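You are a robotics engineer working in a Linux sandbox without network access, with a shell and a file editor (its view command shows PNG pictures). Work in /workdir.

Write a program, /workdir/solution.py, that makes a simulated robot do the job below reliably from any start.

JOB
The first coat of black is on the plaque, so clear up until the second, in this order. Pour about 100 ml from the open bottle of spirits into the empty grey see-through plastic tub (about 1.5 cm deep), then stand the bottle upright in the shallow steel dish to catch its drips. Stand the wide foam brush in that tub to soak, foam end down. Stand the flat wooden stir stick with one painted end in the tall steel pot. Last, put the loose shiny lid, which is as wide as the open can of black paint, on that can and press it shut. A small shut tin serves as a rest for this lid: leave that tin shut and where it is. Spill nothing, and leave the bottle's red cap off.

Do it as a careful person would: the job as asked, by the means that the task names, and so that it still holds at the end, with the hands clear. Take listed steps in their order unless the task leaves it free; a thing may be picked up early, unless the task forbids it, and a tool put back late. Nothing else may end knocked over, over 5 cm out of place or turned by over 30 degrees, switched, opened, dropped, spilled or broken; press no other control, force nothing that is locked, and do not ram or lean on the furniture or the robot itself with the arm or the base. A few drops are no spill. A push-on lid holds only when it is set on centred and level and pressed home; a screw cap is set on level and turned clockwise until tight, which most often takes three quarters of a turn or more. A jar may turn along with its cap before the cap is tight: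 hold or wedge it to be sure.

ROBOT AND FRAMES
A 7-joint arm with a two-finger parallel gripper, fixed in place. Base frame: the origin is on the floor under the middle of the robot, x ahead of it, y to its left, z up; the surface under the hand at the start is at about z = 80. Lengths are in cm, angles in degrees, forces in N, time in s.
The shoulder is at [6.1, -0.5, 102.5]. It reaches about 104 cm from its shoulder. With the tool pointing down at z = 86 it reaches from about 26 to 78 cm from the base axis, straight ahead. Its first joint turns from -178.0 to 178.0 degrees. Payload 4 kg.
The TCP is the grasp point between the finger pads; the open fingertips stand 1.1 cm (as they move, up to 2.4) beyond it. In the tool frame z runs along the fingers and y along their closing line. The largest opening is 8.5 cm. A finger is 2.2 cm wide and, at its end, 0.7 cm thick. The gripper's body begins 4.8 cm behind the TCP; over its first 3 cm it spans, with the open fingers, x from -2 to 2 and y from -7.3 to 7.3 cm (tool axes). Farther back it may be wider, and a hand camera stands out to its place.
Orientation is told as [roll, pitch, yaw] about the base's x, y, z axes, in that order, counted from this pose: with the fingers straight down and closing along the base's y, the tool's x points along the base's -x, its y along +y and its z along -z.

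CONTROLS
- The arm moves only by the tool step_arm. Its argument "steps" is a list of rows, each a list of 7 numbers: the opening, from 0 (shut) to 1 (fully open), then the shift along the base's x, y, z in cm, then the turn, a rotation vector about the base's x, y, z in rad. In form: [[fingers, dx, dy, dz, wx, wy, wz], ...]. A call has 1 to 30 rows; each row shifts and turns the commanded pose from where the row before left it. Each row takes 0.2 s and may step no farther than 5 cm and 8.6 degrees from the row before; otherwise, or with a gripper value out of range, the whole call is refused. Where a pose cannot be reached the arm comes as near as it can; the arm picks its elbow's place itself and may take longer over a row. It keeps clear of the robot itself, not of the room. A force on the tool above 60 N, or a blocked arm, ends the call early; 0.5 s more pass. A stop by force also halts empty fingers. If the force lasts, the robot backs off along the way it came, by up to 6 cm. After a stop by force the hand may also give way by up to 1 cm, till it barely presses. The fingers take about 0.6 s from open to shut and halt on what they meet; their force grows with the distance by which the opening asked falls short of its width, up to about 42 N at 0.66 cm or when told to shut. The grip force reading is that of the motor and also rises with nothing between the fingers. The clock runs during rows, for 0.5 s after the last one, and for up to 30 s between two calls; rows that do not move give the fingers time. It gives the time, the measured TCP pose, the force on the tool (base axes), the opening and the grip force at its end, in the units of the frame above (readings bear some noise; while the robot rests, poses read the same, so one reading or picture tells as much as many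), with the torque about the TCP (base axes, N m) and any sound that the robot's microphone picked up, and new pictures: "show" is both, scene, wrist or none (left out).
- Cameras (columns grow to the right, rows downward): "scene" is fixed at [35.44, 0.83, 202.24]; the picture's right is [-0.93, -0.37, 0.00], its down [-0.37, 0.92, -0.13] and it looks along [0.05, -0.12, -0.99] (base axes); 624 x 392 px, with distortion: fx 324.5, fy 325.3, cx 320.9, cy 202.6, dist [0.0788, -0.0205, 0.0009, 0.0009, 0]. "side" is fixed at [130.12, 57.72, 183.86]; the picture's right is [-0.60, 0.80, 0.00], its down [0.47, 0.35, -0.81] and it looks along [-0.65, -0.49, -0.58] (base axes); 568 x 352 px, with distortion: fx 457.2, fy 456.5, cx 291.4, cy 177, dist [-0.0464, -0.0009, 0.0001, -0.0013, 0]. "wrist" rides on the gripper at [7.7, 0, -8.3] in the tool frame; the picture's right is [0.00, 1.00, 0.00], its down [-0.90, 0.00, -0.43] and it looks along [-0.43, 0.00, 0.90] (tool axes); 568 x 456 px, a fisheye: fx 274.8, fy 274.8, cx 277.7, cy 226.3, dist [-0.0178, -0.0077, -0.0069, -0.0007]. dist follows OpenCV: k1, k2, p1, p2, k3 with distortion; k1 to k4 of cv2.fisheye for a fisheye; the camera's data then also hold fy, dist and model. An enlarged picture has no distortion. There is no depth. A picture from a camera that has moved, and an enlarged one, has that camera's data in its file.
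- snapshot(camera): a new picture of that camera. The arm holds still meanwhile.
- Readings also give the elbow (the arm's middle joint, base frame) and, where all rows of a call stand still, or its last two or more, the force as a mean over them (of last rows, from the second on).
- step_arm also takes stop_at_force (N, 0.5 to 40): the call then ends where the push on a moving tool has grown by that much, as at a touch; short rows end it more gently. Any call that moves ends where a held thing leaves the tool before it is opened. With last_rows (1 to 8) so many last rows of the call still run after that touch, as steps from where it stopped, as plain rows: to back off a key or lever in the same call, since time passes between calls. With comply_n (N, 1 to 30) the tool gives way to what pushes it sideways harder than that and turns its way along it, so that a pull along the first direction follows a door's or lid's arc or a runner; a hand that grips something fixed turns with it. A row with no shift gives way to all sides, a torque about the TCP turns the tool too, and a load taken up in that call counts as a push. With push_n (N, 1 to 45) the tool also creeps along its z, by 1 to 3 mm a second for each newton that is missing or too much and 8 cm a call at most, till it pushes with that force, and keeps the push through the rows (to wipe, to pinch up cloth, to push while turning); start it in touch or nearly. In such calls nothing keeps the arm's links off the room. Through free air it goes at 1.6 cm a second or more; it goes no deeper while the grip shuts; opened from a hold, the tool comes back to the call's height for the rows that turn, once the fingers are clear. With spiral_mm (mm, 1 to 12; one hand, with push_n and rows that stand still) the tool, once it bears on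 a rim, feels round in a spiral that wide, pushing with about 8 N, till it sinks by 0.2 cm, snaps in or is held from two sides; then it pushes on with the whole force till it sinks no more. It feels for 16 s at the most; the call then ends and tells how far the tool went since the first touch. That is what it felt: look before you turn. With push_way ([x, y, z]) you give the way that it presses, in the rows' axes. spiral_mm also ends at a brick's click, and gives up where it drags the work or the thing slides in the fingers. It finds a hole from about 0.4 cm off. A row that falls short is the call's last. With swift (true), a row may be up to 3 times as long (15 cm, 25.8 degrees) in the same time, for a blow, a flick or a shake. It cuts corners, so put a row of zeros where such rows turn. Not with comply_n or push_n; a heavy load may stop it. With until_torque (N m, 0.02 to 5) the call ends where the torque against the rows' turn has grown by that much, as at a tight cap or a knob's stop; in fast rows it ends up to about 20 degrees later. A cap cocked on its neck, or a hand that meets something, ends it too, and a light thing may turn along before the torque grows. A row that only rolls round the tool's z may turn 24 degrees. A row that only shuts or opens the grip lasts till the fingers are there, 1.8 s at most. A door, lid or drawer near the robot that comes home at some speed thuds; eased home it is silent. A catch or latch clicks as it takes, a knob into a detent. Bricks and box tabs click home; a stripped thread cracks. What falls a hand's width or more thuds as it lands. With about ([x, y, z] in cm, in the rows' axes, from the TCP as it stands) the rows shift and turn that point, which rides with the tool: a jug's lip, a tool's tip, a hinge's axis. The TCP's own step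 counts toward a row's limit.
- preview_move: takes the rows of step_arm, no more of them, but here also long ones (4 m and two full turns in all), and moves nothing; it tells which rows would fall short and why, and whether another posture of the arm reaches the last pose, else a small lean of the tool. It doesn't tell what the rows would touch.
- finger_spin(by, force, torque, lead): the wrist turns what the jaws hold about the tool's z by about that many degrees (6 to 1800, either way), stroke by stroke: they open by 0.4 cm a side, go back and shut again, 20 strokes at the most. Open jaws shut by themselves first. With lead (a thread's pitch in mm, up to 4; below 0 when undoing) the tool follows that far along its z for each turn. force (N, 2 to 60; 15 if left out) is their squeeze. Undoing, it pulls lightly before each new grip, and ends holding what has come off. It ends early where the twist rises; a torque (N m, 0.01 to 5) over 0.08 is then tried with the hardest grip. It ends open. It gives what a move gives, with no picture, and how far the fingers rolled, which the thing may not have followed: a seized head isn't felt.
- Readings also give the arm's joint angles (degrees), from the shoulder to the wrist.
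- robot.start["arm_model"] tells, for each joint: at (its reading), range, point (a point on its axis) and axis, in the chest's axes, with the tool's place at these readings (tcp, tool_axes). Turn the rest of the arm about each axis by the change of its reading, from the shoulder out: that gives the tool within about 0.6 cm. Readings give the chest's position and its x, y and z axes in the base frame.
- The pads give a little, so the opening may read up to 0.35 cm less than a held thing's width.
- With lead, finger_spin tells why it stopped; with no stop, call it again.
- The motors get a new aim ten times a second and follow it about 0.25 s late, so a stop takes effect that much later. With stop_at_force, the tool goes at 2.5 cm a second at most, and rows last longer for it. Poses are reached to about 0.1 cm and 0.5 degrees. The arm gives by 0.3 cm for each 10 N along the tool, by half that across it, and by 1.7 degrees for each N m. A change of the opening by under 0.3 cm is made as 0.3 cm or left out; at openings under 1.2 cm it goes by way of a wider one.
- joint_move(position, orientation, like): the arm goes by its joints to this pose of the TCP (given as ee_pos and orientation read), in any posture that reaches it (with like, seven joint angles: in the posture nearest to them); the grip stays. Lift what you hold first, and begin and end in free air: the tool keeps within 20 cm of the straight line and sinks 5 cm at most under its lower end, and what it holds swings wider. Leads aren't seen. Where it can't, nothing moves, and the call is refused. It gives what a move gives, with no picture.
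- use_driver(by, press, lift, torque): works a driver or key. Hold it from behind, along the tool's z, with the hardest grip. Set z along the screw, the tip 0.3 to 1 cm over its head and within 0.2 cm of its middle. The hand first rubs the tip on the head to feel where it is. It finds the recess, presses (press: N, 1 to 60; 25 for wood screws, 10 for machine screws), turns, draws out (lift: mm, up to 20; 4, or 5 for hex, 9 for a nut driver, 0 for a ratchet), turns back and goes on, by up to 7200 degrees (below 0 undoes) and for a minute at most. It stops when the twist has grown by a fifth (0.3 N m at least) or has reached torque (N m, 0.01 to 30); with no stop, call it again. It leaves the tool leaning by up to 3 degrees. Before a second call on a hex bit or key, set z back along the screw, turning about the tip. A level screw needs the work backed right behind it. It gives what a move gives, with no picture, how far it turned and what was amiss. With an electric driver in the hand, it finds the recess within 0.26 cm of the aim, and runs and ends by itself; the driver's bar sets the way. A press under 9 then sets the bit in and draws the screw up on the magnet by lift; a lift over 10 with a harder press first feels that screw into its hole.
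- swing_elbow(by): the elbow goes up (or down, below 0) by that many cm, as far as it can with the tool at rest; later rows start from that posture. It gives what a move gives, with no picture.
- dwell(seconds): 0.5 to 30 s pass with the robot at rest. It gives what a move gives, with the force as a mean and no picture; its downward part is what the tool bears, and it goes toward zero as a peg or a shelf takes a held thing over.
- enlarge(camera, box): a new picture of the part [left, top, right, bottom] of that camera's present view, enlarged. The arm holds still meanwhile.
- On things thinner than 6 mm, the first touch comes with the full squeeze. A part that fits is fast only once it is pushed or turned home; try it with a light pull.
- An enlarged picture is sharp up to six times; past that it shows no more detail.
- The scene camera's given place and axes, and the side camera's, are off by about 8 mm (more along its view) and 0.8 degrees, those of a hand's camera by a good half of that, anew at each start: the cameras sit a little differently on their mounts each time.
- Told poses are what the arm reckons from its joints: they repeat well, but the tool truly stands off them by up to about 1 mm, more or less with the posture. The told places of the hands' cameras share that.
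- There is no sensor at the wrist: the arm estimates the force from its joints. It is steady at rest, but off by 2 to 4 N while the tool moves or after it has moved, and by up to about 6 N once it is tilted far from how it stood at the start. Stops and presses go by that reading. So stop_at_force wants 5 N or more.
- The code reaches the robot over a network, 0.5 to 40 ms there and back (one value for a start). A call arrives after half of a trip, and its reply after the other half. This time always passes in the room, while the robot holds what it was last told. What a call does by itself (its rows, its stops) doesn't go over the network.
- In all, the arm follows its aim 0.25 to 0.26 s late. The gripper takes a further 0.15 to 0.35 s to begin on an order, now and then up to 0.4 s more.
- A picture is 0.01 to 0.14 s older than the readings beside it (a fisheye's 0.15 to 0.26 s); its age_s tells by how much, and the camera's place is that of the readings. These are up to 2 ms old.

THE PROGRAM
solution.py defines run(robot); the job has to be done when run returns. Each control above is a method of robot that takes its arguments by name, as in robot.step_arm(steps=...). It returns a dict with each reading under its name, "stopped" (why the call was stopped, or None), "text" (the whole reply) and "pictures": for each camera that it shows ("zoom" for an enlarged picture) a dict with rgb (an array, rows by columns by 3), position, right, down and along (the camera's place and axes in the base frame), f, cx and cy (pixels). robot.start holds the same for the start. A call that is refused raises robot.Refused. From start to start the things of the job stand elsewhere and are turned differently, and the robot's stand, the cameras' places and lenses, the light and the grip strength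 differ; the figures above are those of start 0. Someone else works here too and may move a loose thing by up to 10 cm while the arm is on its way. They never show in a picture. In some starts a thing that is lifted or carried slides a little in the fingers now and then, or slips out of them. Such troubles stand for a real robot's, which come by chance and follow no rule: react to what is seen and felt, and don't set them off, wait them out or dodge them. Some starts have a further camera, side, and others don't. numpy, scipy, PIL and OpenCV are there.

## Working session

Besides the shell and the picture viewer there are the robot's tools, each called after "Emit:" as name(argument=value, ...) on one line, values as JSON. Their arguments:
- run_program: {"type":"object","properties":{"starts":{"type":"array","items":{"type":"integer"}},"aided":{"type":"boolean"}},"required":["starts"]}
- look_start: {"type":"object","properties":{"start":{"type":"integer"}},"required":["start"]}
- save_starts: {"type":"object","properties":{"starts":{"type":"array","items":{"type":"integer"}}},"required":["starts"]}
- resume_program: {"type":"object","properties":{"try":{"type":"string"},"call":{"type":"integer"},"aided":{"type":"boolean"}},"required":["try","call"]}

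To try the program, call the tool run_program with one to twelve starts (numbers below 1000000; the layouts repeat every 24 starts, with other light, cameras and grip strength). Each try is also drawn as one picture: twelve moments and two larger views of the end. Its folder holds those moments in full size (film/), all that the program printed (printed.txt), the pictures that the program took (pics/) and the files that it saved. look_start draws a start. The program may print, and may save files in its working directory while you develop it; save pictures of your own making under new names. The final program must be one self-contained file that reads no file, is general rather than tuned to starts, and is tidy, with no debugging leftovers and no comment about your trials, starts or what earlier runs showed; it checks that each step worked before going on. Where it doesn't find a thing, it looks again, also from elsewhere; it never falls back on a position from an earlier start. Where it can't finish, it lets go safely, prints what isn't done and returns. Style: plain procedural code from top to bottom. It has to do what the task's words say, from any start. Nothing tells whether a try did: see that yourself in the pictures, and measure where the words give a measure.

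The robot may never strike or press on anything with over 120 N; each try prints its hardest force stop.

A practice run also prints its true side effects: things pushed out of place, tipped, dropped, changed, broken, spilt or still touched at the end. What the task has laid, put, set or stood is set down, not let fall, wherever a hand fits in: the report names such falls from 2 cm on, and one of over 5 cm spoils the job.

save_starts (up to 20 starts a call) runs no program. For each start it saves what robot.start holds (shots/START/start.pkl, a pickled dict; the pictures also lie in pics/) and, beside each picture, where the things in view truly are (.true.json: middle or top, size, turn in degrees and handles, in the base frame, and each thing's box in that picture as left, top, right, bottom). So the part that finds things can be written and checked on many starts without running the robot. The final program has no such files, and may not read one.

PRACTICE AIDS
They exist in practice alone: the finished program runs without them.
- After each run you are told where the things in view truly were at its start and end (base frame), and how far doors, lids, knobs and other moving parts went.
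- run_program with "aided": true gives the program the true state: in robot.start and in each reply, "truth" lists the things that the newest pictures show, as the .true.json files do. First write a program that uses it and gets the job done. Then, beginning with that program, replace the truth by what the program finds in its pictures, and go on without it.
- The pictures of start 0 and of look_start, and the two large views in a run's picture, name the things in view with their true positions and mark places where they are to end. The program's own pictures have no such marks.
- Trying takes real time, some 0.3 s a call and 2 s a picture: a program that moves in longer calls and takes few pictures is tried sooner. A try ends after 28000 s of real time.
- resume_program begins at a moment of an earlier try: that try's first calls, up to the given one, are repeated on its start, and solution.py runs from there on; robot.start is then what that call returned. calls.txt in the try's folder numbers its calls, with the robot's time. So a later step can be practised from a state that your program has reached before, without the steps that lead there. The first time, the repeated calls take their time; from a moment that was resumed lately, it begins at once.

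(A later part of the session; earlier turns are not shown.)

```bash
cd /workdir && sed -n 213,441p src/f_2steps.py; cat src/x_dev.py src/e11.py
```

```text
                if holding():
                    tilt_back(pose_at)
        middle, expected = point(things["tub"], 4), LINE_OF_NONE + spirits["poured"] / ML_PER_CM
        view = past_load([enlarged(peek(middle, 50)[0], middle, 9)])[0]
        height = liquid_line(view, likely(expected))
        print("poured", round(likely(spirits["poured"])), "fill", round(likely(FILLS)), "line", height)  # DEV
        SEEN.append((likely(spirits["poured"]), view))  # DEV
        if height is not None:
            weigh_in((expected - height) / 0.11)
        if likely(spirits["poured"]) > ENOUGH:
            return
    raise Trouble("too little has run into the tub")


def stand_bottle():
    if not arm["held"]:
        take_bottle()
    option, views = bring("dish", [bottle_stands, ways_up], "stand the bottle in the dish")
    measure_bottle(views[0])
    option = renewed(option, bottle_stands, arm["held"]["pose"])
    reach(option["above"])
    move([shifted(option["stood"], 5.5 * UP)], cm=2.0)
    if not -1.0 < lower(option["stood"], 1.5, 6.0) < 2.5:
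        move([option["above"]], cm=1.5)
        raise Trouble("the bottle does not come down on the floor of the dish")
    release(8.5)
    things["bottle"] = things["dish"]
    move([backed(arm["aim"], 8)], cm=1.5)
    rise(["bottle", "dish"], OPEN_FINGERS)
    place, sights = pinned(look(), "bottle", things["dish"], 2.0)
    print("bottle stands", evidence(sights), place - things["dish"])  # DEV
    if evidence(sights) < 0.8 or apart(place, things["dish"]) > 3:
        raise Trouble("the bottle does not stand in the dish")
    del seen["bottle"]


# ---------------------------------------------------------------- standing the brush and the stick

def take_long(name):
    """Pick the brush or stick off the table. Gives the plan for standing it."""
    shape = LONG[name]
    in_way.pop(name, None)
    option = approach(name, [partial(long_grips, name)], shape["around"])
    move([shifted(option["hold"], 1.2 * UP)], cm=2.0)
    if option["on table"]:
        lower(option["hold"], 0.6)
        ease_off(0.15 * UP)
    else:
        lower(option["hold"], 0.0)
    held = dict(option["held"], middle=option["held"]["middle"] + option["hold"][1].T @ (option["hold"][0] - arm["aim"][0]))
    standing = plan([partial(long_stands, name), ways_up], f"stand the {name}", held, anew=True)
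    grip(name, dict(option, held=held), [shape["squeeze"]], 2 * BARS[name]["half"], long_load(name, held))
    return standing


def measure_hold(name, views):
    """See how the brush or stick now lies in the fingers."""
    (tcp, tool), held = arm["pose"], arm["held"]["pose"]
    middle, along = tcp + tool @ held["middle"], tool @ held["along"]
    views = [view if view["camera"] == "wrist" else enlarged(view, middle, 20) for view in views]
    score, middle, along = bar_fit(views, name, middle, along, free_moves(along, tool[:, 1], 1.0, 0.1, 0.02, 0.3, 0.08),
                                   np.cross(along, tool[:, 1]))
    print("in hand", name, round(score, 2), held, tool.T @ (middle - tcp), tool.T @ along)  # DEV
    if score > 0.5:
        arm["held"]["pose"] = {"middle": tool.T @ (middle - tcp), "along": tool.T @ along}


def stands_in(name, views):
    """Whether the views show the brush or stick standing in its vessel; if so, it is noted as an obstacle."""
    poses = [leaning(name, heading, slant) for heading in range(0, 360, 6) for slant in range(10, 50, 3)]
    middles, alongs = (np.array(part) for part in zip(*poses))
    flats = alongs * [1, 1, 0]
    found, shown = sum(np.array(bar_scores(view, cv2.GaussianBlur(tint(view["colour"], "pale wood"), (0, 0), 1), name, middles, alongs, flats))
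                       for view in views)
    best = np.argmax(found / np.maximum(shown, 0.5))
    moves = free_moves(alongs[best], unit(np.cross(UP, alongs[best])), 0.7, 0.6, 0.05, 0.6, 0.05)
    score, middle, along = bar_fit(views, name, middles[best], alongs[best], moves, flats[best])
    tip = middle + BARS[name]["tip"] * along
    print("stands", name, round(score, 2), middle, along, "tip", tip - point(things[LONG[name]["into"]], 0))  # DEV
    if score < 0.3 or apart(tip, things[LONG[name]["into"]]) > 6.5 or tip[2] > TABLE + 4:
        return False
    in_way[name] = bar_cylinders(name, middle, along)
    return True


def stand_long(name):
    shape, stage = LONG[name], partial(long_stands, name)
    vessel, option = shape["into"], None if arm["held"] else take_long(name)
    for _ in range(4):
        option = option or plan([stage, ways_up], f"stand the {name}", arm["held"]["pose"], anew=True)
        planned = things[vessel]
        begin(option, loaded_fingers())
        views = look()
        check_hold()
        measure_hold(name, views)
        here = locate(vessel, views)
        if not here:
            find(vessel)
            begin(option, loaded_fingers())
        option = renewed(option, stage, arm["held"]["pose"])
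        if apart(things[vessel], planned) < 1.5:
            break
        option = None
    else:
        raise Trouble(f"the {vessel} is not where it was seen")
    move([option["above"]], cm=2.0, degrees=4)
    short = lower(option["stood"], -0.4)
    print("lowered", name, round(short, 2))  # DEV
    check_hold()
    if short > 3:
        move([option["above"]], cm=1.5)
        raise Trouble(f"the {name} does not go down into the {vessel}")
    release(shape["around"] + 1)
    in_way[name] = bar_cylinders(name, *leaning(name, option["heading"], shape["slant"]))
    move([backed(arm["aim"], 7)], cm=1.5)
    rise([name], finger_balls(shape["around"] + 1))
    if not (stands_in(name, look()) or stands_in(name, peek(point(things[vessel], 14)))):
        raise Trouble(f"the {name} does not stand in the {vessel}")


# ---------------------------------------------------------------- shutting the can

def measure_lid(views):
    """See with the fixed cameras where the held lid is, as against the can."""
    tcp, tool = arm["pose"]
    middle = tcp + tool @ arm["held"]["pose"]
    circles = [(radius, middle[2] - TABLE + height - LID_REST, side) for radius, height, side in CIRCLES["lid"]]
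    shifts = []
    for view in views[1:]:
        view = enlarged(view, (middle + point(things["can"], CAN_TOP)) / 2, 15)
        lid = sighting(view, "lid", middle[:2], 2.5, circles)
        can = pinned(past_load([view]), "can", things["can"], 0.6)[0]
        if lid and lid["score"] > CLEAR["lid"]:
            shifts.append(place_from([lid], middle[:2]) - middle[:2] - (can - things["can"]))
    print("lid in hand", shifts)  # DEV
    if shifts:
        arm["held"]["pose"] = arm["held"]["pose"] + np.mean(shifts, 0) @ tool[:2]


def lay_lid():
    """Bring the lid onto the can."""
    if not arm["held"]:
        option = approach("lid", [lid_grips, lid_sets, partial(ways_up, touching=["can"], balls=SHUT_FINGERS)], LID_GAP)
        reach(option["ready"])
        move([option["hold"]], cm=1.0)
        grip("lid", option, [0.0], 2 * LID_HALF, lid_load(option["held"]))
        seen.pop("lid")
    option, views = bring("can", [lid_sets], "lay the lid on the can")
    measure_lid(views)
    option = renewed(option, lid_sets, arm["held"]["pose"])
    move([option["above"]], cm=2.0, degrees=4)
    reach(shifted(option["laid"], 0.8 * UP))
    move([option["laid"]], cm=0.3)
    check_hold()
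    release(LID_LOOSE)
    things["lid"] = things["can"]
    move(option["freeing"], cm=0.3, degrees=3)
    rise(["can", "lid"])


def press_lid(sweep):
    """Press on the lid's middle. Gives whether it was heard to snap home."""
    set_fingers(0.0)
    option = plan([partial(lid_presses, sweep)], "press the lid", anew=True)
    begin(option, SHUT_FINGERS)
    planned = things["can"]
    if locate("can", look()) and apart(things["can"], planned) > 1.5:
        things["lid"] = things["can"]
        raise Trouble("the can is not where it was seen")
    print("can at press", things["can"] - planned)  # DEV
    option = renewed(option, partial(lid_presses, sweep))
    move(option["way"] + [shifted(option["touch"], 1.5 * UP)], cm=1.0 if sweep else 2.0)
    short = lower(option["touch"], 0.8)
    for force in (19, 26, 32):
        reply = noted(arm["robot"].step_arm(steps=[[0.0] * 7] * 8, push_n=force, push_way=[0, 0, -1]))
        print("press", round(short, 2), force, reply.get("heard"), arm["pose"][0] - option["touch"][0], reply["contact_force"])  # DEV
        if "snap" in str(reply.get("heard")):
            break
    ease_off(2 * UP)
    move([option["above"]])
    return "snap" in str(reply.get("heard"))


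def shut_can():
    if apart(things["lid"], things["can"]) > 3:
        lay_lid()
    if not (press_lid(False) or press_lid(True)):
        raise Trouble("the lid has not snapped home")


# ---------------------------------------------------------------- the job

def recover():
    """After trouble: note whether the hand still holds its thing, and get an empty hand clear."""
    weight(0.5)
    arm["aim"] = arm["pose"]
    if not holding():
        arm["held"] = None
        if arm["pose"][0][2] < TABLE + 14:
            rise(obstacles()[0])


def run(robot):
    arm.update(robot=robot, held=None, opening=1.0,
               cameras=["wrist"] + [camera for camera in ("scene", "side") if camera in robot.start["pictures"]])
    load_model(robot.start)
    noted(robot.start)
    arm["aim"] = arm["pose"]
    steps = [("find the things", survey, 1),
             ("pour the spirits into the tub", pour, 5),
             ("stand the bottle in the dish", stand_bottle, 3),
             ("stand the brush in the tub", partial(stand_long, "brush"), 8),
             ("stand the stick in the pot", partial(stand_long, "stick"), 8),
             ("shut the can", shut_can, 3)]
    for number, (what, step, tries) in enumerate(steps):
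        for _ in range(tries):
            try:
                step()
                print("done", what, arm["reply"]["time_s"])  # DEV
                break
            except (Trouble, robot.Refused) as trouble:
                print(f"Trying to {what}: {trouble}.")
                recover()
        else:
            if holding():
                put_back()
            print("Not done: " + "; ".join(what for what, _, _ in steps[number:]) + ".")
            return
    print("All done.")

import pickle, sys, time, json, os
LOG=[]; TR={}
NAMES={'spirits bottle':'bottle','rinsing tub':'tub','steel parts dish':'dish','dish':'dish','brush pot':'pot','black enamel can':'can','black enamel can lid':'lid','small enamel tin':'tin','lid':'cap','wide foam brush':'brush','stir stick':'stick','turntable tray':'turntable'}
STD={'time_s','ee_pos','orientation','contact_force','ft_torque','finger_gap','gripper_force','joint angles','elbow','chest position','chest axes','truth','pictures','text','stopped','mean force',"joints allow a turn about the tool's z of"}
def eat(r):
    for t in r.get('truth') or []:
        TR[t['name']]=t
def truth_things(tr=None):
    for n,t in (tr or TR).items():
        k=NAMES.get(n)
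        if k is None: continue
        c=np.array(t.get('centre') or t['top'],float)
        if k in('brush','stick'): things[k]={'middle':c[:2],'heading':t['yaw']}
        elif k=='turntable': in_way['clutter']=[(c[0],c[1],13,87)]
        else: things[k]=c[:2]
    if 'lid' in things and 'tin' not in things: things['tin']=things['lid']
class Spy:
    def __init__(s,robot): s.r=robot; s.start=robot.start; s.Refused=robot.Refused; s.n=0; eat(robot.start)
    def __getattr__(s,name):
        def f(**kw):
            try: r=getattr(s.r,name)(**kw)
            except s.Refused as e: CALLS.write(f'REFUSED {name} {str(kw)[:400]} {e}\n'); raise
            s.n+=1; eat(r)
            LOG.append((s.n,name,kw,{k:v for k,v in r.items() if k!='pictures'}))
            if 'ee_pos' in r:
                ex={k[:90]:str(v)[:120] for k,v in r.items() if k not in STD}
                CALLS.write(f"{s.n} {name} t={r['time_s']} p={r['ee_pos']} o={r['orientation']} F={r.get('mean force',r['contact_force'])} gap={r['finger_gap']} g={r['gripper_force']} q={[round(x) for x in r['joint angles']]} {r['stopped'] or ''} {ex or ''}\n")
            return r
        return f
def dev_start(robot):
    global CALLS
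    sys.stdout=open('out.txt','w',buffering=1); CALLS=open('spy.txt','w',buffering=1)
    np.set_printoptions(suppress=True,precision=2,linewidth=160)
    if 'arm_model' not in robot.start: robot.start['arm_model']=pickle.load(open('/workdir/shots/0/start.pkl','rb'))['arm_model']
    return Spy(robot)
def dev_setup(robot):
    robot=dev_start(robot); arm['robot']=robot; load_model(robot.start); noted(robot.start); arm['aim']=arm['pose']; arm['opening']=1.0 if robot.start['gripper_force']<5 and robot.start['finger_gap']>.5 else 0.0
    return robot
def dump(): pickle.dump(LOG,open('log.pkl','wb'))
def brief(tag=''):
    r=arm['reply']; print(tag,r['time_s'],r['ee_pos'],'F',r.get('mean force',r['contact_force']),'T',r['ft_torque'],'gap',r['finger_gap'],r['gripper_force'],r['stopped'] or '',{k:v for k,v in r.items() if k not in STD} or '')
def dproject(c,P):
    d=np.asarray(P,float)-c['position']; x,y,z=d@c['right'],d@c['down'],d@c['along']
    x,y=x/z,y/z; r2=x*x+y*y; k=c.get('dist')
    if c.get('model')=='fisheye':
        r=np.sqrt(r2)+1e-9; t=np.arctan(r); s=t*(1+k[0]*t**2+k[1]*t**4+k[2]*t**6+k[3]*t**8)/r; x,y=x*s,y*s
    elif k is not None:
        s=1+k[0]*r2+k[1]*r2**2+k[4]*r2**3; x,y=x*s+2*k[2]*x*y+k[3]*(r2+2*x*x),y*s+k[2]*(r2+2*y*y)+2*k[3]*x*y
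    return np.stack([c['cx']+c['f']*x,c['cy']+c.get('fy',c['f'])*y],-1)
def snap(c='wrist'): return arm['robot'].snapshot(camera=c)['pictures'][c]
FIX={}
def dzoom(name,P,half):
    if name=='wrist': c=snap()
    else:
        if name not in FIX: FIX[name]=snap(name)
        c=FIX[name]
    u,v=dproject(c,P); h=half*c['f']/np.linalg.norm(np.array(P)-c['position']); H,W=c['rgb'].shape[:2]
    try: return arm['robot'].enlarge(camera=name,box=[int(max(0,u-h)),int(max(0,v-h*.7)),int(min(W,u+h)),int(min(H,v+h*.7))])['pictures']['zoom']
    except arm['robot'].Refused as e: print('zoom refused',e)
def offline(n):
    import glob
    s=pickle.load(open(f'/workdir/shots/{n}/start.pkl','rb')); tr={}
    for m in (n,n+24,n-24):
        for f in glob.glob(f'/workdir/shots/{m}/pics/*true.json'):
            for t in json.load(open(f))['things']: tr.setdefault(t['name'],t)
    things.clear(); in_way.clear(); load_model(s); noted(s); arm['aim']=arm['pose']; truth_things(tr)
    if 'lid' not in things: things['lid']=things['tin']=np.array([26.9,-26.9])
    return s,tr
def loadpic(f):
    f=f.replace('.png',''); c=json.load(open(f+'.json'))
    for k in('position','right','down','along','dist'):
        if k in c: c[k]=np.array(c[k],float)
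    c['rgb']=np.ascontiguousarray(cv2.imread(f+'.png')[:,:,::-1]); return c
def circ(c,r,h,n=90):
    a=np.linspace(0,2*np.pi,n,endpoint=False); return np.stack([c[0]+r*np.cos(a),c[1]+r*np.sin(a),np.full(n,TABLE+h)],-1)
def draw(c,sets,sc=2,proj=None):
    im=cv2.resize(np.ascontiguousarray(c['rgb'][:,:,::-1]),None,fx=sc,fy=sc,interpolation=cv2.INTER_CUBIC)
    cols=[(0,0,255),(0,255,0),(255,0,0),(0,255,255),(255,0,255),(255,255,0)]
    for i,P in enumerate(sets):
        for u,v in ((proj or dproject)(c,P).reshape(-1,2)+.5)*sc-.5:
            if np.isfinite(u+v) and abs(u)+abs(v)<1e5: cv2.circle(im,(int(round(u)),int(round(v))),1,cols[i%6],-1)
    return im
real_run=run
def run(robot):
    import traceback
    robot=dev_start(robot)
    def wrap(name):
        f=globals()[name]
        def g(*a,**k):
            t=time.process_time(); CALLS.write(f'# {name} {a[:1] if a and isinstance(a[0],str) else ""}\n')
            r=f(*a,**k)
            if name=='plan': print('plan',a[1],round(r['total'],1),'idx',r['index'],f'{time.process_time()-t:.1f}s')
            if name=='survey': print({k:(np.round(v,2) if k not in BARS else v) for k,v in things.items()},mounts['wrist'],len(in_way['boards']))
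            if name=='peek': print('peeked',a[0])
            pickle.dump((things,in_way,mounts,seen,spirits,{k:v for k,v in arm.items() if k not in('robot','reply')}),open(f'state_{robot.n}.pkl','wb')) if name in STEPS else 0
            return r
        globals()[name]=g
    STEPS=('survey','pour','stand_bottle','stand_long','lay_lid','recover')
    for n in STEPS+('plan','peek','find','approach','bring','press_lid','grip'): wrap(n)
    try: real_run(robot)
    except Exception: print(traceback.format_exc()[-1500:])
```

```bash
cd /workdir && cat src/d_bottle.py src/d_stand.py src/d_lid.py
```

```text
# ---------------------------------------------------------------- ways to handle the bottle

BOTTLE_GRIP = 8.5       # how high on the bottle the fingers take it
BOTTLE_DIP = 12.0
CARRY = 12.5            # how high the bottle's foot is carried
# By tilt: the height of the bottle's mouth over the table, and how far it stays short of the tub's middle.
POUR_TILTS = [0, 30, 50, 65, 78, 90, 110]
POUR_HEIGHTS = [36.8, 32.0, 25.5, 20.0, 15.5, 13.6, 12.6]
POUR_SHORT = [12.0, 6.0, 3.0, 1.8, 1.5, 1.2, 1.2]


def bottle_load(grip):
    """Balls that cover the bottle when it is held this high."""
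    return np.array([(*(aimed(0, BOTTLE_DIP).T @ UP * (height - grip)), radius) for height, radius
                     in ((3.0, 4.3), (6.5, 4.2), (10.5, 4.2), (14.5, 4.0), (19, 2.8), (23, 1.9))])


def bottle_grips(*_):
    options = []
    for offset in range(-105, 106, 15):
        hold = point(things["bottle"], BOTTLE_GRIP), aimed(bearing(things["bottle"]) + offset, BOTTLE_DIP)
        ready = shifted(backed(hold, 11), 2 * UP)
        above = shifted(ready, 10 * UP)
        lifted = shifted(hold, CARRY * UP)
        options.append({"hold": hold, "ready": ready, "lifted": lifted, "held": BOTTLE_GRIP, "legs": [
            leg([above] + line(above, ready), OPEN_FINGERS),
            leg(line(ready, hold) + line(hold, lifted), OPEN_FINGERS, ["bottle", "dish"])]})
    return options


def pour_pose(heading, side, grip, tilt):
    """The pose that tilts the bottle to one side of the heading, with its mouth over the tub."""
    tilted = turn(level(heading), -side * tilt)
    mouth = (point(things["tub"], np.interp(tilt, POUR_TILTS, POUR_HEIGHTS))
             - level(heading + 90 * side) * np.interp(tilt, POUR_TILTS, POUR_SHORT))
    return mouth - tilted @ UP * (BULK["bottle"][1] - grip), tilted @ aimed(heading, BOTTLE_DIP)


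def pours(start, grip):
    options, balls = [], np.vstack([OPEN_FINGERS, bottle_load(grip)])
    for heading in bearing(things["tub"]) + np.arange(-105, 106, 15):
        for side in (-1, 1):
            tilting = [pour_pose(heading, side, grip, tilt) for tilt in range(0, 101, 10)]
            options += [{"heading": heading, "side": side, "cost": rise / 10,
                         "legs": [leg(carried(start, tilting[0], rise), balls, ["bottle"]),
                                  leg(tilting[1:] + tilting[-2::-1], balls, ["bottle", "tub"])]}
                        for rise in (0, 7)]
    return options


def bottle_stands(start, grip):
    options, balls = [], np.vstack([OPEN_FINGERS, bottle_load(grip)])
    for offset in range(-150, 151, 15):
        stood = point(things["dish"], 0.4 + grip), aimed(bearing(things["dish"]) + offset, BOTTLE_DIP)
        above, clear = (point(stood[0], CARRY + grip), stood[1]), backed(stood, 8)
        options += [{"stood": stood, "above": above, "cost": rise / 10, "legs": [
            leg(carried(start, above, rise), balls, ["bottle"]),
            leg(line(above, stood) + line(stood, clear), OPEN_FINGERS, ["bottle", "dish"])]} for rise in (0, 7)]
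    return options


# ---------------------------------------------------------------- ways to handle the brush and the stick

# "holds" (along it, from its middle) and "dips" are the ways to grip it. The fingers are opened to "around"
# and asked to shut to "squeeze". It is stood with its tip "aside" of the vessel's middle, leaning by "lean",
# and then settles at a slant of about "slant".
LONG = {"brush": {"around": 4.0, "squeeze": 0.0, "holds": (-4, -6.5, -2.5), "dips": (55, 70, 90),
                  "into": "tub", "aside": 0.0, "lean": 9.0, "slant": 37.0},
        "stick": {"around": 4.2, "squeeze": 2.2, "holds": (-4, -2, -6, -8, 0, -10, -12, 1.5), "dips": (90, 75),
                  "into": "pot", "aside": 0.8, "lean": 12.0, "slant": 33.0}}
FLOOR = 0.3   # the height of the floor of the tub and of the pot


def finger_balls(gap):
    return SHUT_FINGERS[[0, 0, 1, 2]] + np.outer([1, -1, 0.7, -0.7], [0, gap / 2, 0, 0])


def lowest_corner(axes, gap):
    """From the TCP to the lowest edge of the fingertips."""
    return finger_reach(gap) * axes[:, 2] - 1.1 * axes[:, 0] * np.sign(np.round(axes[2, 0], 2))


def long_grips(name, *_):
    shape, middle, along = LONG[name], things[name]["middle"], things[name]["along"]
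    fingers, options = finger_balls(shape["around"]), []
    for rank, where in enumerate(shape["holds"]):
        for steepness, dip in enumerate(shape["dips"]):
            for roll in (0, 180):
                axes, spot = aimed(heading_of(along), dip, roll), middle + along * where
                depth = max(spot[2] - TABLE - 1.3, 0.0)
                hold = point(spot, depth + 0.1) - lowest_corner(axes, 2 * BARS[name]["half"]), axes
                ready, lifted = shifted(hold, 10 * UP), shifted(hold, 14 * UP)
                options.append({"hold": hold, "ready": ready, "lifted": lifted, "on table": depth == 0,
                                "cost": 0.3 * rank + 0.8 * steepness + roll / 400,
                                "held": {"middle": axes.T @ (middle - hold[0]), "along": axes.T @ along},
                                "legs": [leg([lifted, ready], fingers, [name]),
                                         leg(line(ready, hold) + line(hold, lifted), fingers, [name, "boards", "table"])]})
    return options


def long_load(name, held):
    bar = BARS[name]
    return np.array([(*(held["middle"] + held["along"] * s), bar["broad"] + 0.5 if s > bar["to"] else 1.6)
                     for s in np.linspace(bar["from"] + 1, bar["tip"] - 1.5, 9)])


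def leaning(name, heading, slant):
    """The middle and the direction of the brush or stick where it leans on its vessel's rim."""
    radius, height, _ = CIRCLES[LONG[name]["into"]][0]
    rim = point(things[LONG[name]["into"]], height) + level(heading) * (radius - 0.5)
    along = turn(level(heading + 90), slant) @ -UP
    return rim + along * ((height - FLOOR) / -along[2] - BARS[name]["tip"]), along


def bar_cylinders(name, middle, along):
    """Cylinders that cover the brush or stick."""
    spots = middle + np.outer(np.linspace(BARS[name]["from"] + 1, BARS[name]["to"], 4), along)
    return [(x, y, 2.8, z + (1.5 if z > TABLE + 3 else 0.5)) for x, y, z in spots]


def long_stands(name, _, held):
    """Options to stand the held thing in its vessel, leaning away from the hand or towards it."""
    shape, vessel = LONG[name], things[LONG[name]["into"]]
    own = [held["along"], unit(np.cross(held["along"], np.cross([0, 1, 0], held["along"])))]
    later = [things["lid"], things["can"], (things["lid"] + things["can"]) / 2,
             things["lid"] - 15 * level(bearing(things["lid"]))[:2], things["can"] - 15 * level(bearing(things["can"]))[:2]]
    if name == "brush":
        later += [things["stick"]["middle"] + things["stick"]["along"] * s for s in (-9, -4)]
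    options = []
    for heading in range(0, 360, 15):
        across = level(heading + 90)
        down = turn(across, shape["lean"]) @ -UP
        butt = bar_cylinders(name, *leaning(name, heading, shape["slant"]))[0]
        crowding = sum(np.exp(-apart(butt, place) / 8) for place in later)
        for side in (-1, 1):
            axes = Rotation.align_vectors([down, side * across], own)[0].as_matrix()
            tip = axes @ (held["middle"] + BARS[name]["tip"] * held["along"])
            stood = point(vessel, FLOOR) + level(heading) * shape["aside"] - tip, axes
            above = shifted(stood, (BULK[shape["into"]][1] + 3.5) * UP)
            towards_hand = axes[:, 2] @ level(heading) < 0
            options.append({"stood": stood, "above": above, "heading": heading,
                            "cost": 4 * crowding + 0.8 * towards_hand, "legs": [
                                leg([shifted(above, 3 * UP), above], np.vstack([SHUT_FINGERS, long_load(name, held)]), [name]),
                                leg(line(above, stood) + line(stood, backed(stood, 7)),
                                    finger_balls(shape["around"] + 1), [name])]})
    return options


# ---------------------------------------------------------------- ways to handle the lid

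LID_RADIUS = 5.15
LID_REST = 7.85         # the height of the lid's middle on the tin
LID_HALF = 0.35         # half its thickness
CAN_TOP, CAN_SEAT = 10.9, 10.5   # the heights of the can's lip and of the seat within it
LID_BITE = 1.15         # how far the fingertips reach over the lid's edge
LID_GAP = 2.6           # how wide the fingers open to take it
LID_LOOSE = 2.0         # and to let it go


def lid_load(held):
    return np.array([(*(held + 3.2 * np.array([np.cos(a), 0, np.sin(a)])), 2.3) for a in np.radians(range(0, 360, 60))])


def lid_grips(*_):
    options, beyond = [], LID_RADIUS - LID_BITE + finger_reach(2 * LID_HALF)
    for offset in range(-165, 166, 10):
        for roll in (-90, 90):
            axes = aimed(bearing(things["lid"]) + offset, 0, roll)
            hold = backed((point(things["lid"], LID_REST), axes), beyond)
            ready = backed(hold, 4)
            above, lifted = shifted(ready, 10 * UP), shifted(hold, 6 * UP)
            options.append({"hold": hold, "ready": ready, "lifted": lifted, "held": np.array([0, 0, beyond]), "legs": [
                leg([above] + line(above, ready), SHUT_FINGERS),
                leg(line(ready, hold) + line(hold, lifted), SHUT_FINGERS, ["lid", "tin"])]})
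    return options


def lid_sets(start, held):
    """Options to set the lid's far edge on the can's seat and to let its near edge slide off the lower finger.

    The opened hand tips down, so that the finger is a ramp and does not drag the lid away. It nudges
    the lid up to the far lip, draws back, and pushes the near edge off the lip.
    """
    options, balls = [], np.vstack([SHUT_FINGERS, lid_load(held)])
    for heading in bearing(things["can"]) + np.arange(-90, 91, 15):
        ahead, roll, over = level(heading), -90 * np.sign(start[1][2, 1]), aimed(heading, 14)[:, 0]
        axes, tipping = aimed(heading, 14, roll), turn(level(heading + 90), 26)
        far_edge = point(things["can"], CAN_SEAT + 0.1) + (LID_RADIUS - 0.45) * ahead
        middle = far_edge - LID_RADIUS * axes[:, 2] + LID_HALF * over
        laid, near_edge = (middle - axes @ held, axes), middle - LID_RADIUS * axes[:, 2] - LID_LOOSE / 2 * over
        tipped = near_edge + tipping @ (laid[0] - near_edge), tipping @ axes
        tip = tipping @ (finger_reach(LID_LOOSE) * axes[:, 2] - LID_LOOSE / 2 * over)
        pushed = point(things["can"], CAN_TOP + 0.7) - (LID_RADIUS - 0.3) * ahead - tip, tipped[1]
        freeing = [tipped, shifted(tipped, 0.8 * ahead), shifted(tipped, 0.3 * UP - 3 * ahead),
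                   shifted(pushed, -2 * ahead), pushed, backed(pushed, 3)]
        above, level_axes = shifted(laid, 2.5 * UP), aimed(heading, 0, roll)
        beside = point(things["can"], CAN_TOP + 5) - 11 * ahead - level_axes @ held, level_axes
        options += [{"laid": laid, "above": above, "freeing": freeing, "cost": rise / 20, "legs": [
            leg(carried(start, beside, rise), balls, ["lid", "tin"]),
            leg(line(beside, above), balls, ["lid", "can"]),
            leg(line(laid, tipped) + freeing[1:], SHUT_FINGERS, ["lid", "can"])]} for rise in (1, 11, 21)]
    return options


def lid_presses(sweep, *_):
    """Options to set the shut fingertips on the middle of the lid.

    With sweep they first circle in on its edge, to push it off the can's lip wherever it rests on that.
    """
    options = []
    for dip in (90, 70, 55, 40):
        for offset in range(-90, 91, 30):
            axes = aimed(bearing(things["can"]) + offset, dip)
            touch = point(things["can"], CAN_SEAT + 2 * LID_HALF) - lowest_corner(axes, 0), axes
            circling = [shifted(touch, 0.08 * UP + max(9 - angle / 200, LID_RADIUS + 0.4) * level(angle))
                        for angle in range(0, 1081, 15)]
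            way = [shifted(circling[0], 3 * UP), *circling, shifted(circling[-1], 3 * UP)] if sweep else []
            above = shifted(touch, 12 * UP)
            options.append({"touch": touch, "above": above, "way": way, "cost": abs(dip - 70) / 20, "legs": [
                leg([above], SHUT_FINGERS),
                leg(line(above, touch) + way[1:26:2], SHUT_FINGERS, ["can", "lid"])]})
    return options
```

```bash
cd /workdir && cat src/c_1cam.py src/c_2round.py src/c_3find.py
```

```text
# ---------------------------------------------------------------- cameras

# How each camera truly sits on its mount: a shift (cm) and a turn (rad) in its own axes.
mounts = {camera: np.zeros(6) for camera in ("wrist", "scene", "side")}
WRIST_CAMERA = np.array([7.7, 0.0, -8.3])
CORNERS = np.array([(x, y, z) for x in (-1, 1) for y in (-1, 1) for z in (-1, 1)], float)
BALL = 1.1 * np.vstack([CORNERS / np.sqrt(3), np.eye(3), -np.eye(3)])


def project(view, points, mount=None):
    """The pixels at which a view shows these points; those out of its field lie far outside it."""
    mount = mounts[view["camera"]] if mount is None else mount
    local = ((points - view["position"]) @ view["axes"].T - mount[:3]) @ cv2.Rodrigues(mount[3:])[0]
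    x, y, z = np.moveaxis(local, -1, 0)
    k, aside = view.get("dist"), np.hypot(x, y) + 1e-9
    angle = np.arctan2(aside, z)
    if view.get("model") == "fisheye":
        scale = angle * np.polyval([*k[::-1], 1.0], angle ** 2) / aside
        x, y = x * scale, y * scale
    else:
        x, y = x / np.maximum(z, 1e-3), y / np.maximum(z, 1e-3)
        if k is not None:
            r2 = np.minimum(x * x + y * y, 2.0)
            scale = np.polyval([k[4], k[1], k[0], 1.0], r2)
            x, y = (x * scale + 2 * k[2] * x * y + k[3] * (r2 + 2 * x * x),
                    y * scale + 2 * k[3] * x * y + k[2] * (r2 + 2 * y * y))
    pixels = np.stack([view["cx"] + view["f"] * x, view["cy"] + view.get("fy", view["f"]) * y], -1)
    return np.where((angle < 1.45)[..., None], pixels.clip(-5e3, 5e3), -1e4)


def finger_reach(gap):
    """How far the fingertips stand beyond the TCP at this gap."""
    return 2.4 - 5.7 + np.sqrt(5.7 ** 2 - (min(gap, 8.5) / 2 - 0.63) ** 2)


def robot_parts(camera):
    """Sets of points whose hulls cover the parts of the robot that this camera may have in view."""
    tcp, tool = arm["pose"]
    if camera == "wrist":
        half, tip = arm["reply"]["finger_gap"] / 2, finger_reach(arm["reply"]["finger_gap"])
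        boxes = [[(0, 0, -9.0, 2.4, 4.2, 2.7)]]
        for side in (-1, 1):
            knuckle = (0, side * (half + 1.8), tip - 5.7, 1.9, 1.5, 0.9)
            boxes += [[(0, side * (half + 0.55), tip - 2.2, 1.3, 0.75, 2.4)],
                      [(0, side * (half + 1.0), tip - 3.6, 1.3, 1.2, 0.9), knuckle],
                      [knuckle, (0, side * 3.8, -8.5, 2.0, 3.0, 0.9)]]
        return [tcp + np.vstack([CORNERS * box[3:] + box[:3] for box in part]) @ tool.T for part in boxes]
    points = chain(arm["joints"][None])[2][0]
    links = [(points[1], points[3], 6.0), (points[3], points[5], 5.5), (points[5], tcp - 8 * tool[:, 2], 5.0),
             (tcp + tool @ [0, -4, -3], tcp + tool @ [0, 4, -3], 2.8),
             (tcp + tool @ [7, 0, -10], tcp + tool @ [4, 0, -16], 3.5)]
    links += [(point((x, y), 10), np.array([x, y, min(top, 170.0)]), radius) for x, y, radius, top in STAND]
    return [np.vstack([end + BALL * radius for end in ends]) for *ends, radius in links]


def masked(view, parts):
    """The view without what these sets of points cover."""
    clear = view["clear"].copy()
    for part in parts:
        pixels = project(view, part)
        pixels = pixels[pixels[:, 0] > -1e4].astype(np.int32)
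        if len(pixels) > 2:
            cv2.fillConvexPoly(clear, cv2.convexHull(pixels), 0.0)
    return dict(view, clear=clear)


def as_view(picture, camera, white=None):
    """A picture with its colours as shares of the table's white, and a mask of where the room shows."""
    rgb = np.asarray(picture["rgb"], np.float32)
    view = dict(picture, camera=camera, position=np.array(picture["position"], float),
                axes=np.array([picture[key] for key in ("right", "down", "along")], float),
                clear=np.ones(rgb.shape[:2], np.float32))
    if camera == "wrist":
        view["position"] = arm["pose"][0] + arm["pose"][1] @ WRIST_CAMERA
    if view.get("model") == "fisheye":
        rows, columns = np.indices(rgb.shape[:2])
        view["clear"][np.hypot(columns - view["cx"], rows - view["cy"]) > view["f"]] = 0
    view = masked(view, robot_parts(camera))
    if white is None:
        shown = rgb[view["clear"] > 0]
        palest = shown.min(1)
        white = np.median(shown[palest >= np.percentile(palest, 80)], 0)
    return dict(view, white=white, colour=rgb / white)


def sampled(view, points):
    """The colours that a view shows at a grid of points, and whether it shows each of them."""
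    pixels = project(view, points).astype(np.float32)
    return (cv2.remap(view["colour"], pixels, None, cv2.INTER_CUBIC, borderMode=cv2.BORDER_REPLICATE).clip(0),
            cv2.remap(view["clear"], pixels, None, cv2.INTER_LINEAR) > 0.99)


def plane(middle, half, step, height):
    """A square grid of points at a height over the table; x grows with the column, y with the row."""
    offsets = step * np.arange(-round(half / step), round(half / step) + 1)
    return point(middle, height) + np.stack([*np.meshgrid(offsets, offsets), 0 * np.outer(offsets, offsets)], -1)


def ring(place, radius, height, count=72):
    angles = np.linspace(0, 2 * np.pi, count, endpoint=False)
    return point(place, height) + radius * np.stack([np.cos(angles), np.sin(angles), 0 * angles], -1)


# ---------------------------------------------------------------- seeing round things

# The circles (radius, height, side) that each shows: all round (0), on the near side (1) or the far one (-1).
CIRCLES = {"turntable": [(13.15, 7.2, 0), (12.15, 7.5, 0)],
           "dish": [(7.4, 4.03, 0)],
           "bottle": [(3.78, 13.75, 0), (3.72, 1.75, 1), (1.7, 21.65, 0), (1.33, 24.1, 0)],
           "can": [(5.42, 10.8, -1), (5.35, 8.9, 1), (4.22, 10.8, 0)],
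           "pot": [(3.87, 10.5, 0), (3.9, 0.0, 1)],
           "tub": [(4.97, 9.45, 0), (4.95, 0.2, 1)],
           "lid": [(5.1, 8.13, 0), (4.5, 8.15, 0)],
           "cap": [(1.72, 2.1, 0)]}
WALLS = {"bottle": (3.78, 2.0, 13.7), "can": (5.35, 0.5, 10.8), "pot": (3.88, 0.0, 10.5), "tub": (4.95, 0.5, 9.4)}


def edge_field(colour, shown, blur, power):
    """For each pixel the edge's strength, as a vector at twice the angle of its normal."""
    soft = cv2.GaussianBlur(np.sqrt(colour + 0.02), (0, 0), blur)
    slopes = (cv2.Sobel(soft, cv2.CV_32F, 1, 0) + 1j * cv2.Sobel(soft, cv2.CV_32F, 0, 1)) * (blur / 3.2)
    field = (slopes ** 2).mean(2) / ((np.abs(slopes) ** 2).mean(2) + 0.03 ** 2) ** power
    field *= cv2.erode(shown.astype(np.uint8), np.ones((5, 5), np.uint8))
    return np.dstack([field.real, field.imag]).astype(np.float32)


def stencil(starts, ends, half):
    """A template for edge_field, made from short strokes given in pixels about its middle."""
    strokes = (ends - starts) @ [1, 1j]
    values = -strokes ** 2 / (np.abs(strokes) + 1e-9)
    columns, rows = (np.rint((starts + ends) / 2).astype(int) + half).clip(0, 2 * half).T
    template = np.zeros((2 * half + 1, 2 * half + 1, 2), np.float32)
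    np.add.at(template, (rows, columns), np.column_stack([values.real, values.imag]))
    return template / float(np.abs(values).sum())


def outline(circles, wall, place, eye):
    """Short strokes (their starts and ends) along the edges that a round thing shows to an eye."""
    lines = []
    for radius, height, side in circles:
        points = ring(place, radius, height, int(radius * 80))
        facing = ((points - point(place, height)) * (eye - points)).sum(1)
        lines.append(np.stack([points, np.roll(points, 1, 0)])[:, side * facing >= 0])
    if wall and apart(eye, place) > wall[0] + 1:
        spread = np.degrees(np.arccos(wall[0] / apart(eye, place)))
        for side in (-1, 1):
            foot = point(place, 0) + wall[0] * level(heading_of(eye[:2] - place) + side * spread)
            points = foot + np.outer(np.arange(wall[1], wall[2], 0.08), UP)
            lines.append(np.stack([points[:-1], points[1:]]))
    return np.concatenate(lines, 1)


def eye_of(view):
    return view["position"] + mounts[view["camera"]][:3] @ view["axes"]


def peak_of(scores):
    """The column and row of the highest score, between pixels; None if it lies on the border."""
    row, column = np.unravel_index(scores.argmax(), scores.shape)
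    if not (0 < row < scores.shape[0] - 1 and 0 < column < scores.shape[1] - 1):
        return None
    triples = np.array([scores[row, column - 1:column + 2], scores[row - 1:row + 2, column]])
    return np.array([column, row]) + 0.5 * (triples @ [-1, 0, 1]) / (triples @ [-1, 2, -1] + 1e-12)


def sighting(view, name, place, reach, circles=None):
    """Slide a thing's outline over a view, within reach of its place. Gives the best fit, or None."""
    eye, step = eye_of(view), 0.07
    height = (circles or CIRCLES[name])[0][1]
    middle = point(place, height)
    ahead, distance = unit(middle - eye), np.linalg.norm(middle - eye)
    across = unit(np.cross(ahead, view["axes"][1]))
    sides = np.array([across, np.cross(ahead, across)])
    strokes = outline(circles or CIRCLES[name], None if circles else WALLS.get(name), place, eye) - eye
    if (strokes @ ahead).min() < 0.3 * distance or ahead @ view["axes"][2] < 0.3 or ahead[2] > -0.33:
        return None
    strokes = strokes @ sides.T * (distance / step / (strokes @ ahead))[..., None]
    half, slide = int(np.abs(strokes).max()) + 1, int(reach / step) + 1
    offsets = step * np.arange(-half - slide, half + slide + 1)
    colour, shown = sampled(view, middle + np.stack(np.meshgrid(offsets, offsets), -1) @ sides)
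    template = stencil(*strokes, half)
    share = float((np.linalg.norm(template, axis=2) * shown[slide:-slide, slide:-slide]).sum())
    if share < 0.5:
        return None
    grain = distance / view["f"]
    field = edge_field(colour, shown, max(1.2, 0.4 * grain / step), 0.75)
    scores = cv2.matchTemplate(field, template, cv2.TM_CCORR)
    peak = peak_of(scores)
    if peak is None:
        return None
    return {"view": {key: value for key, value in view.items() if key not in ("rgb", "colour", "clear")},
            "name": name, "height": height, "score": float(scores.max()) / share, "share": share, "grain": grain,
            "pixel": project(view, middle + (peak - slide) * step @ sides),
            "doubt": np.hypot(0.3, 0.05 / grain) / share}


# The colours that each shows: kind, inner and outer radius, height, and the share of it to expect there.
LOOKS = {"turntable": [("wood", 12.0, 13.0, 7.2, 0.7)],
         "dish": [("grey", 5.5, 7.0, 4.0, 0.4)],
         "bottle": [("blue", 3.3, 4.1, 13.2, 0.25), ("red", 1.2, 2.0, 21.7, 0.2),
                    ("pale", 4.5, 8.0, 0.0, 0.3)],
         "can": [("black", 0.0, 5.2, 10.8, 0.5)],
         "pot": [("dark", 0.0, 3.4, 10.5, 0.7)],
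         "tub": [("grey", 0.0, 4.5, 9.45, 0.8), ("even", 0.0, 4.0, 9.45, 0.8)],
         "lid": [("bright", 0.0, 4.0, 8.1, 0.15), ("uneven", 2.5, 4.4, 8.1, 0.5)],
         "cap": [("red", 0.0, 1.3, 2.1, 0.8), ("pale", 2.5, 4.0, 0.0, 0.4)]}
GREYS = {"black": (-9, 0.22), "dark": (0.04, 0.45), "grey": (0.33, 0.78), "pale": (0.6, 9), "bright": (0.8, 9)}
# The least likeness at which each counts as found, and the least score of an outline that clearly fits.
LIKELY = {"turntable": 0.45, "dish": 0.45, "bottle": 0.12, "can": 0.5, "pot": 0.5, "tub": 0.42, "lid": 0.42, "cap": 0.4}
CLEAR = {"dish": 0.18, "bottle": 0.12, "can": 0.2, "pot": 0.18, "tub": 0.14, "lid": 0.18}
COARSE = 0.3


def between(values, low, high):
    """From 0 at low to 1 at high."""
    return np.clip((values - low) / (high - low), 0.0, 1.0)


def tint(colour, kind):
    """How much each pixel is of this kind, from 0 to 1."""
    red, green, blue = cv2.split(colour)
    grey = (red + green + blue) / 3
    if kind == "red":
        return between((red - np.maximum(green, blue)) / (red + 0.1), 0.1, 0.35)
    if kind == "blue":
        return between((blue - red) / (blue + 0.1), 0.12, 0.3)
    if kind == "warm":
        return between((red - blue) / (red + 0.1), 0.1, 0.22) * between(green / (red + 0.01), 0.5, 0.6)
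    if kind == "wood":
        return tint(colour, "warm") * between((green - blue) / (red + 0.01), 0.56, 0.48)
    if kind == "pale wood":
        return between(red - blue, 0.03, 0.2) * between((red - blue) / (red + 0.1), 0.55, 0.45)
    if kind in ("even", "uneven"):
        range_ = cv2.morphologyEx(cv2.blur(grey, (2, 2)), cv2.MORPH_GRADIENT, np.ones((3, 3), np.uint8))
        return between(range_, *((0.09, 0.05) if kind == "even" else (0.05, 0.09)))
    low, high = GREYS[kind]
    plain = between((np.abs(red - green) + np.abs(green - blue)) / (grey + 0.15), 0.35, 0.25)
    return plain * between(grey, low - 0.04, low + 0.04) * between(grey, high + 0.04, high - 0.04)


def likeness(view, name, middle, half):
    """Maps of how well the thing would fit at each place about the middle, and of how well that shows."""
    radius, height, _ = CIRCLES[name][0]
    grid = plane(middle, half, COARSE, height)
    colour, shown = sampled(view, grid)
    size = int(radius / COARSE) + 2
    circle = ring((0, 0), radius / COARSE, 0, 400)[:, :2]
    template = stencil(circle, np.roll(circle, 1, 0), size)
    field = edge_field(colour, shown, 1.0, 1.0)
    edges = sum(cv2.filter2D(field[..., k], -1, template[..., k]) for k in (0, 1))
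    share = cv2.filter2D(shown.astype(np.float32), -1, np.linalg.norm(template, axis=2))
    score = edges / np.maximum(share, 0.6)
    distances = COARSE * np.hypot(*(np.indices(template.shape[:2]) - size))
    for kind, inner, outer, at, expected in LOOKS[name]:
        if abs(at - height) > 0.1:
            colour, shown = sampled(view, plane(middle, half, COARSE, at))
        band = ((distances >= inner) & (distances <= outer)).astype(np.float32)
        found, room = cv2.split(cv2.filter2D(np.dstack([tint(colour, kind) * shown, shown]), -1, band / band.sum()))
        score *= 0.25 + 0.75 * np.minimum(found / np.maximum(room, 0.3) / expected, 1.0)
    rays = eye_of(view) - grid
    return score, between(share, 0.45, 0.9) * between(rays[..., 2] / np.linalg.norm(rays, axis=2), 0.3, 0.7)


def search(views, name, middle, half, slack):
    """The places about the middle where the views best agree on the thing, with their scores."""
    total, weights = 0.0, 0.3
    for view in views:
        score, weight = likeness(view, name, middle, half)
        size = 2 * round(slack * (1 if view["camera"] == "wrist" else 2) / COARSE) + 1
        spread = cv2.dilate(score, cv2.getStructuringElement(cv2.MORPH_ELLIPSE, (size, size)))
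        total, weights = total + weight * cv2.GaussianBlur(spread, (0, 0), size / 5), weights + weight
    scores = total / weights
    peaks = (scores == ndimage.maximum_filter(scores, 15)) & (scores > 0.05)
    places = plane(middle, half, COARSE, 0)[peaks][:, :2]
    return sorted(zip(scores[peaks], places), key=lambda pair: -pair[0])


def misfit(sight, place, mount=None):
    return (project(sight["view"], point(place, sight["height"]), mount) - sight["pixel"]) / sight["doubt"]


def softened(errors):
    """Rows of errors, with the large ones counting for less."""
    return (errors / (1 + (errors ** 2).sum(1, keepdims=True) / 4) ** 0.35).ravel()


def place_from(sights, near):
    """The place that best fits these sightings of one thing."""
    return optimize.least_squares(lambda place: softened(np.array([misfit(sight, place) for sight in sights])), near).x


def pinned(views, name, place, reach):
    """Fit a thing's outline to the views, from within reach of a place. Gives the place and the sightings."""
    sights = []
    for reach in (reach, 0.6):
        sights = [sighting(view, name, place, reach) for view in views]
        sights = [sight for sight in sights if sight and sight["score"] > 0.6 * CLEAR[name]]
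        if not sights:
            break
        place = place_from(sights, place)
    return place, sights


def evidence(sights):
    """How surely these sightings show the thing: above 1 is sure."""
    shares = [sight["share"] for sight in sights]
    return sum(sight["score"] / CLEAR[sight["name"]] * share for sight, share in zip(sights, shares)) / (sum(shares) + 0.15)


def is_free(name, place):
    """Whether the thing could stand there, clear of the other round things."""
    mates = {name, {"lid": "tin", "bottle": "dish", "dish": "bottle"}.get(name)}
    return all(apart(place, things[other]) > 0.7 * (CIRCLES[name][0][0] + radius)
               for other, (radius, _) in BULK.items() if other in things and other not in mates)


def spotted(views, name):
    """The place and the sightings of a round thing, where it stood or a little way off; None if not seen."""
    last = things[name]
    moved = [place for score, place in search(views, name, last, 20, 0.3)
             if score > 0.6 * LIKELY[name] and apart(place, last) < 14 and is_free(name, place)]
    fits = [pinned(views, name, last, 0.6)] + [pinned(views, name, place, 3.0) for place in moved[:2]]
    best = max(fits, key=lambda fit: evidence(fit[1]) * (1.0 if apart(fit[0], last) < 0.7 else 0.85))
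    return best if evidence(best[1]) > 1 else None


def calibrate(sights, places):
    """Fit the cameras' mounts and the things' places to the sightings. Gives the places."""
    spread = np.array([0.35, 0.35, 0.8, 0.007, 0.007, 0.005]) * np.array([[1.0], [1.7], [1.7]])

    def unpacked(values):
        return dict(zip(mounts, values[:18].reshape(3, 6) * spread)), dict(zip(places, values[18:].reshape(-1, 2)))

    def misfits(values):
        fits, spots = unpacked(values)
        errors = [misfit(sight, spots[sight["name"]], fits[sight["view"]["camera"]]) for sight in sights]
        return np.concatenate([softened(np.array(errors)), values[:18]])

    first = np.concatenate([(np.array(list(mounts.values())) / spread).ravel(), *places.values()])
    fits, spots = unpacked(optimize.least_squares(misfits, first, max_nfev=25, ftol=1e-4).x)
    mounts.update(fits)
    return spots
```

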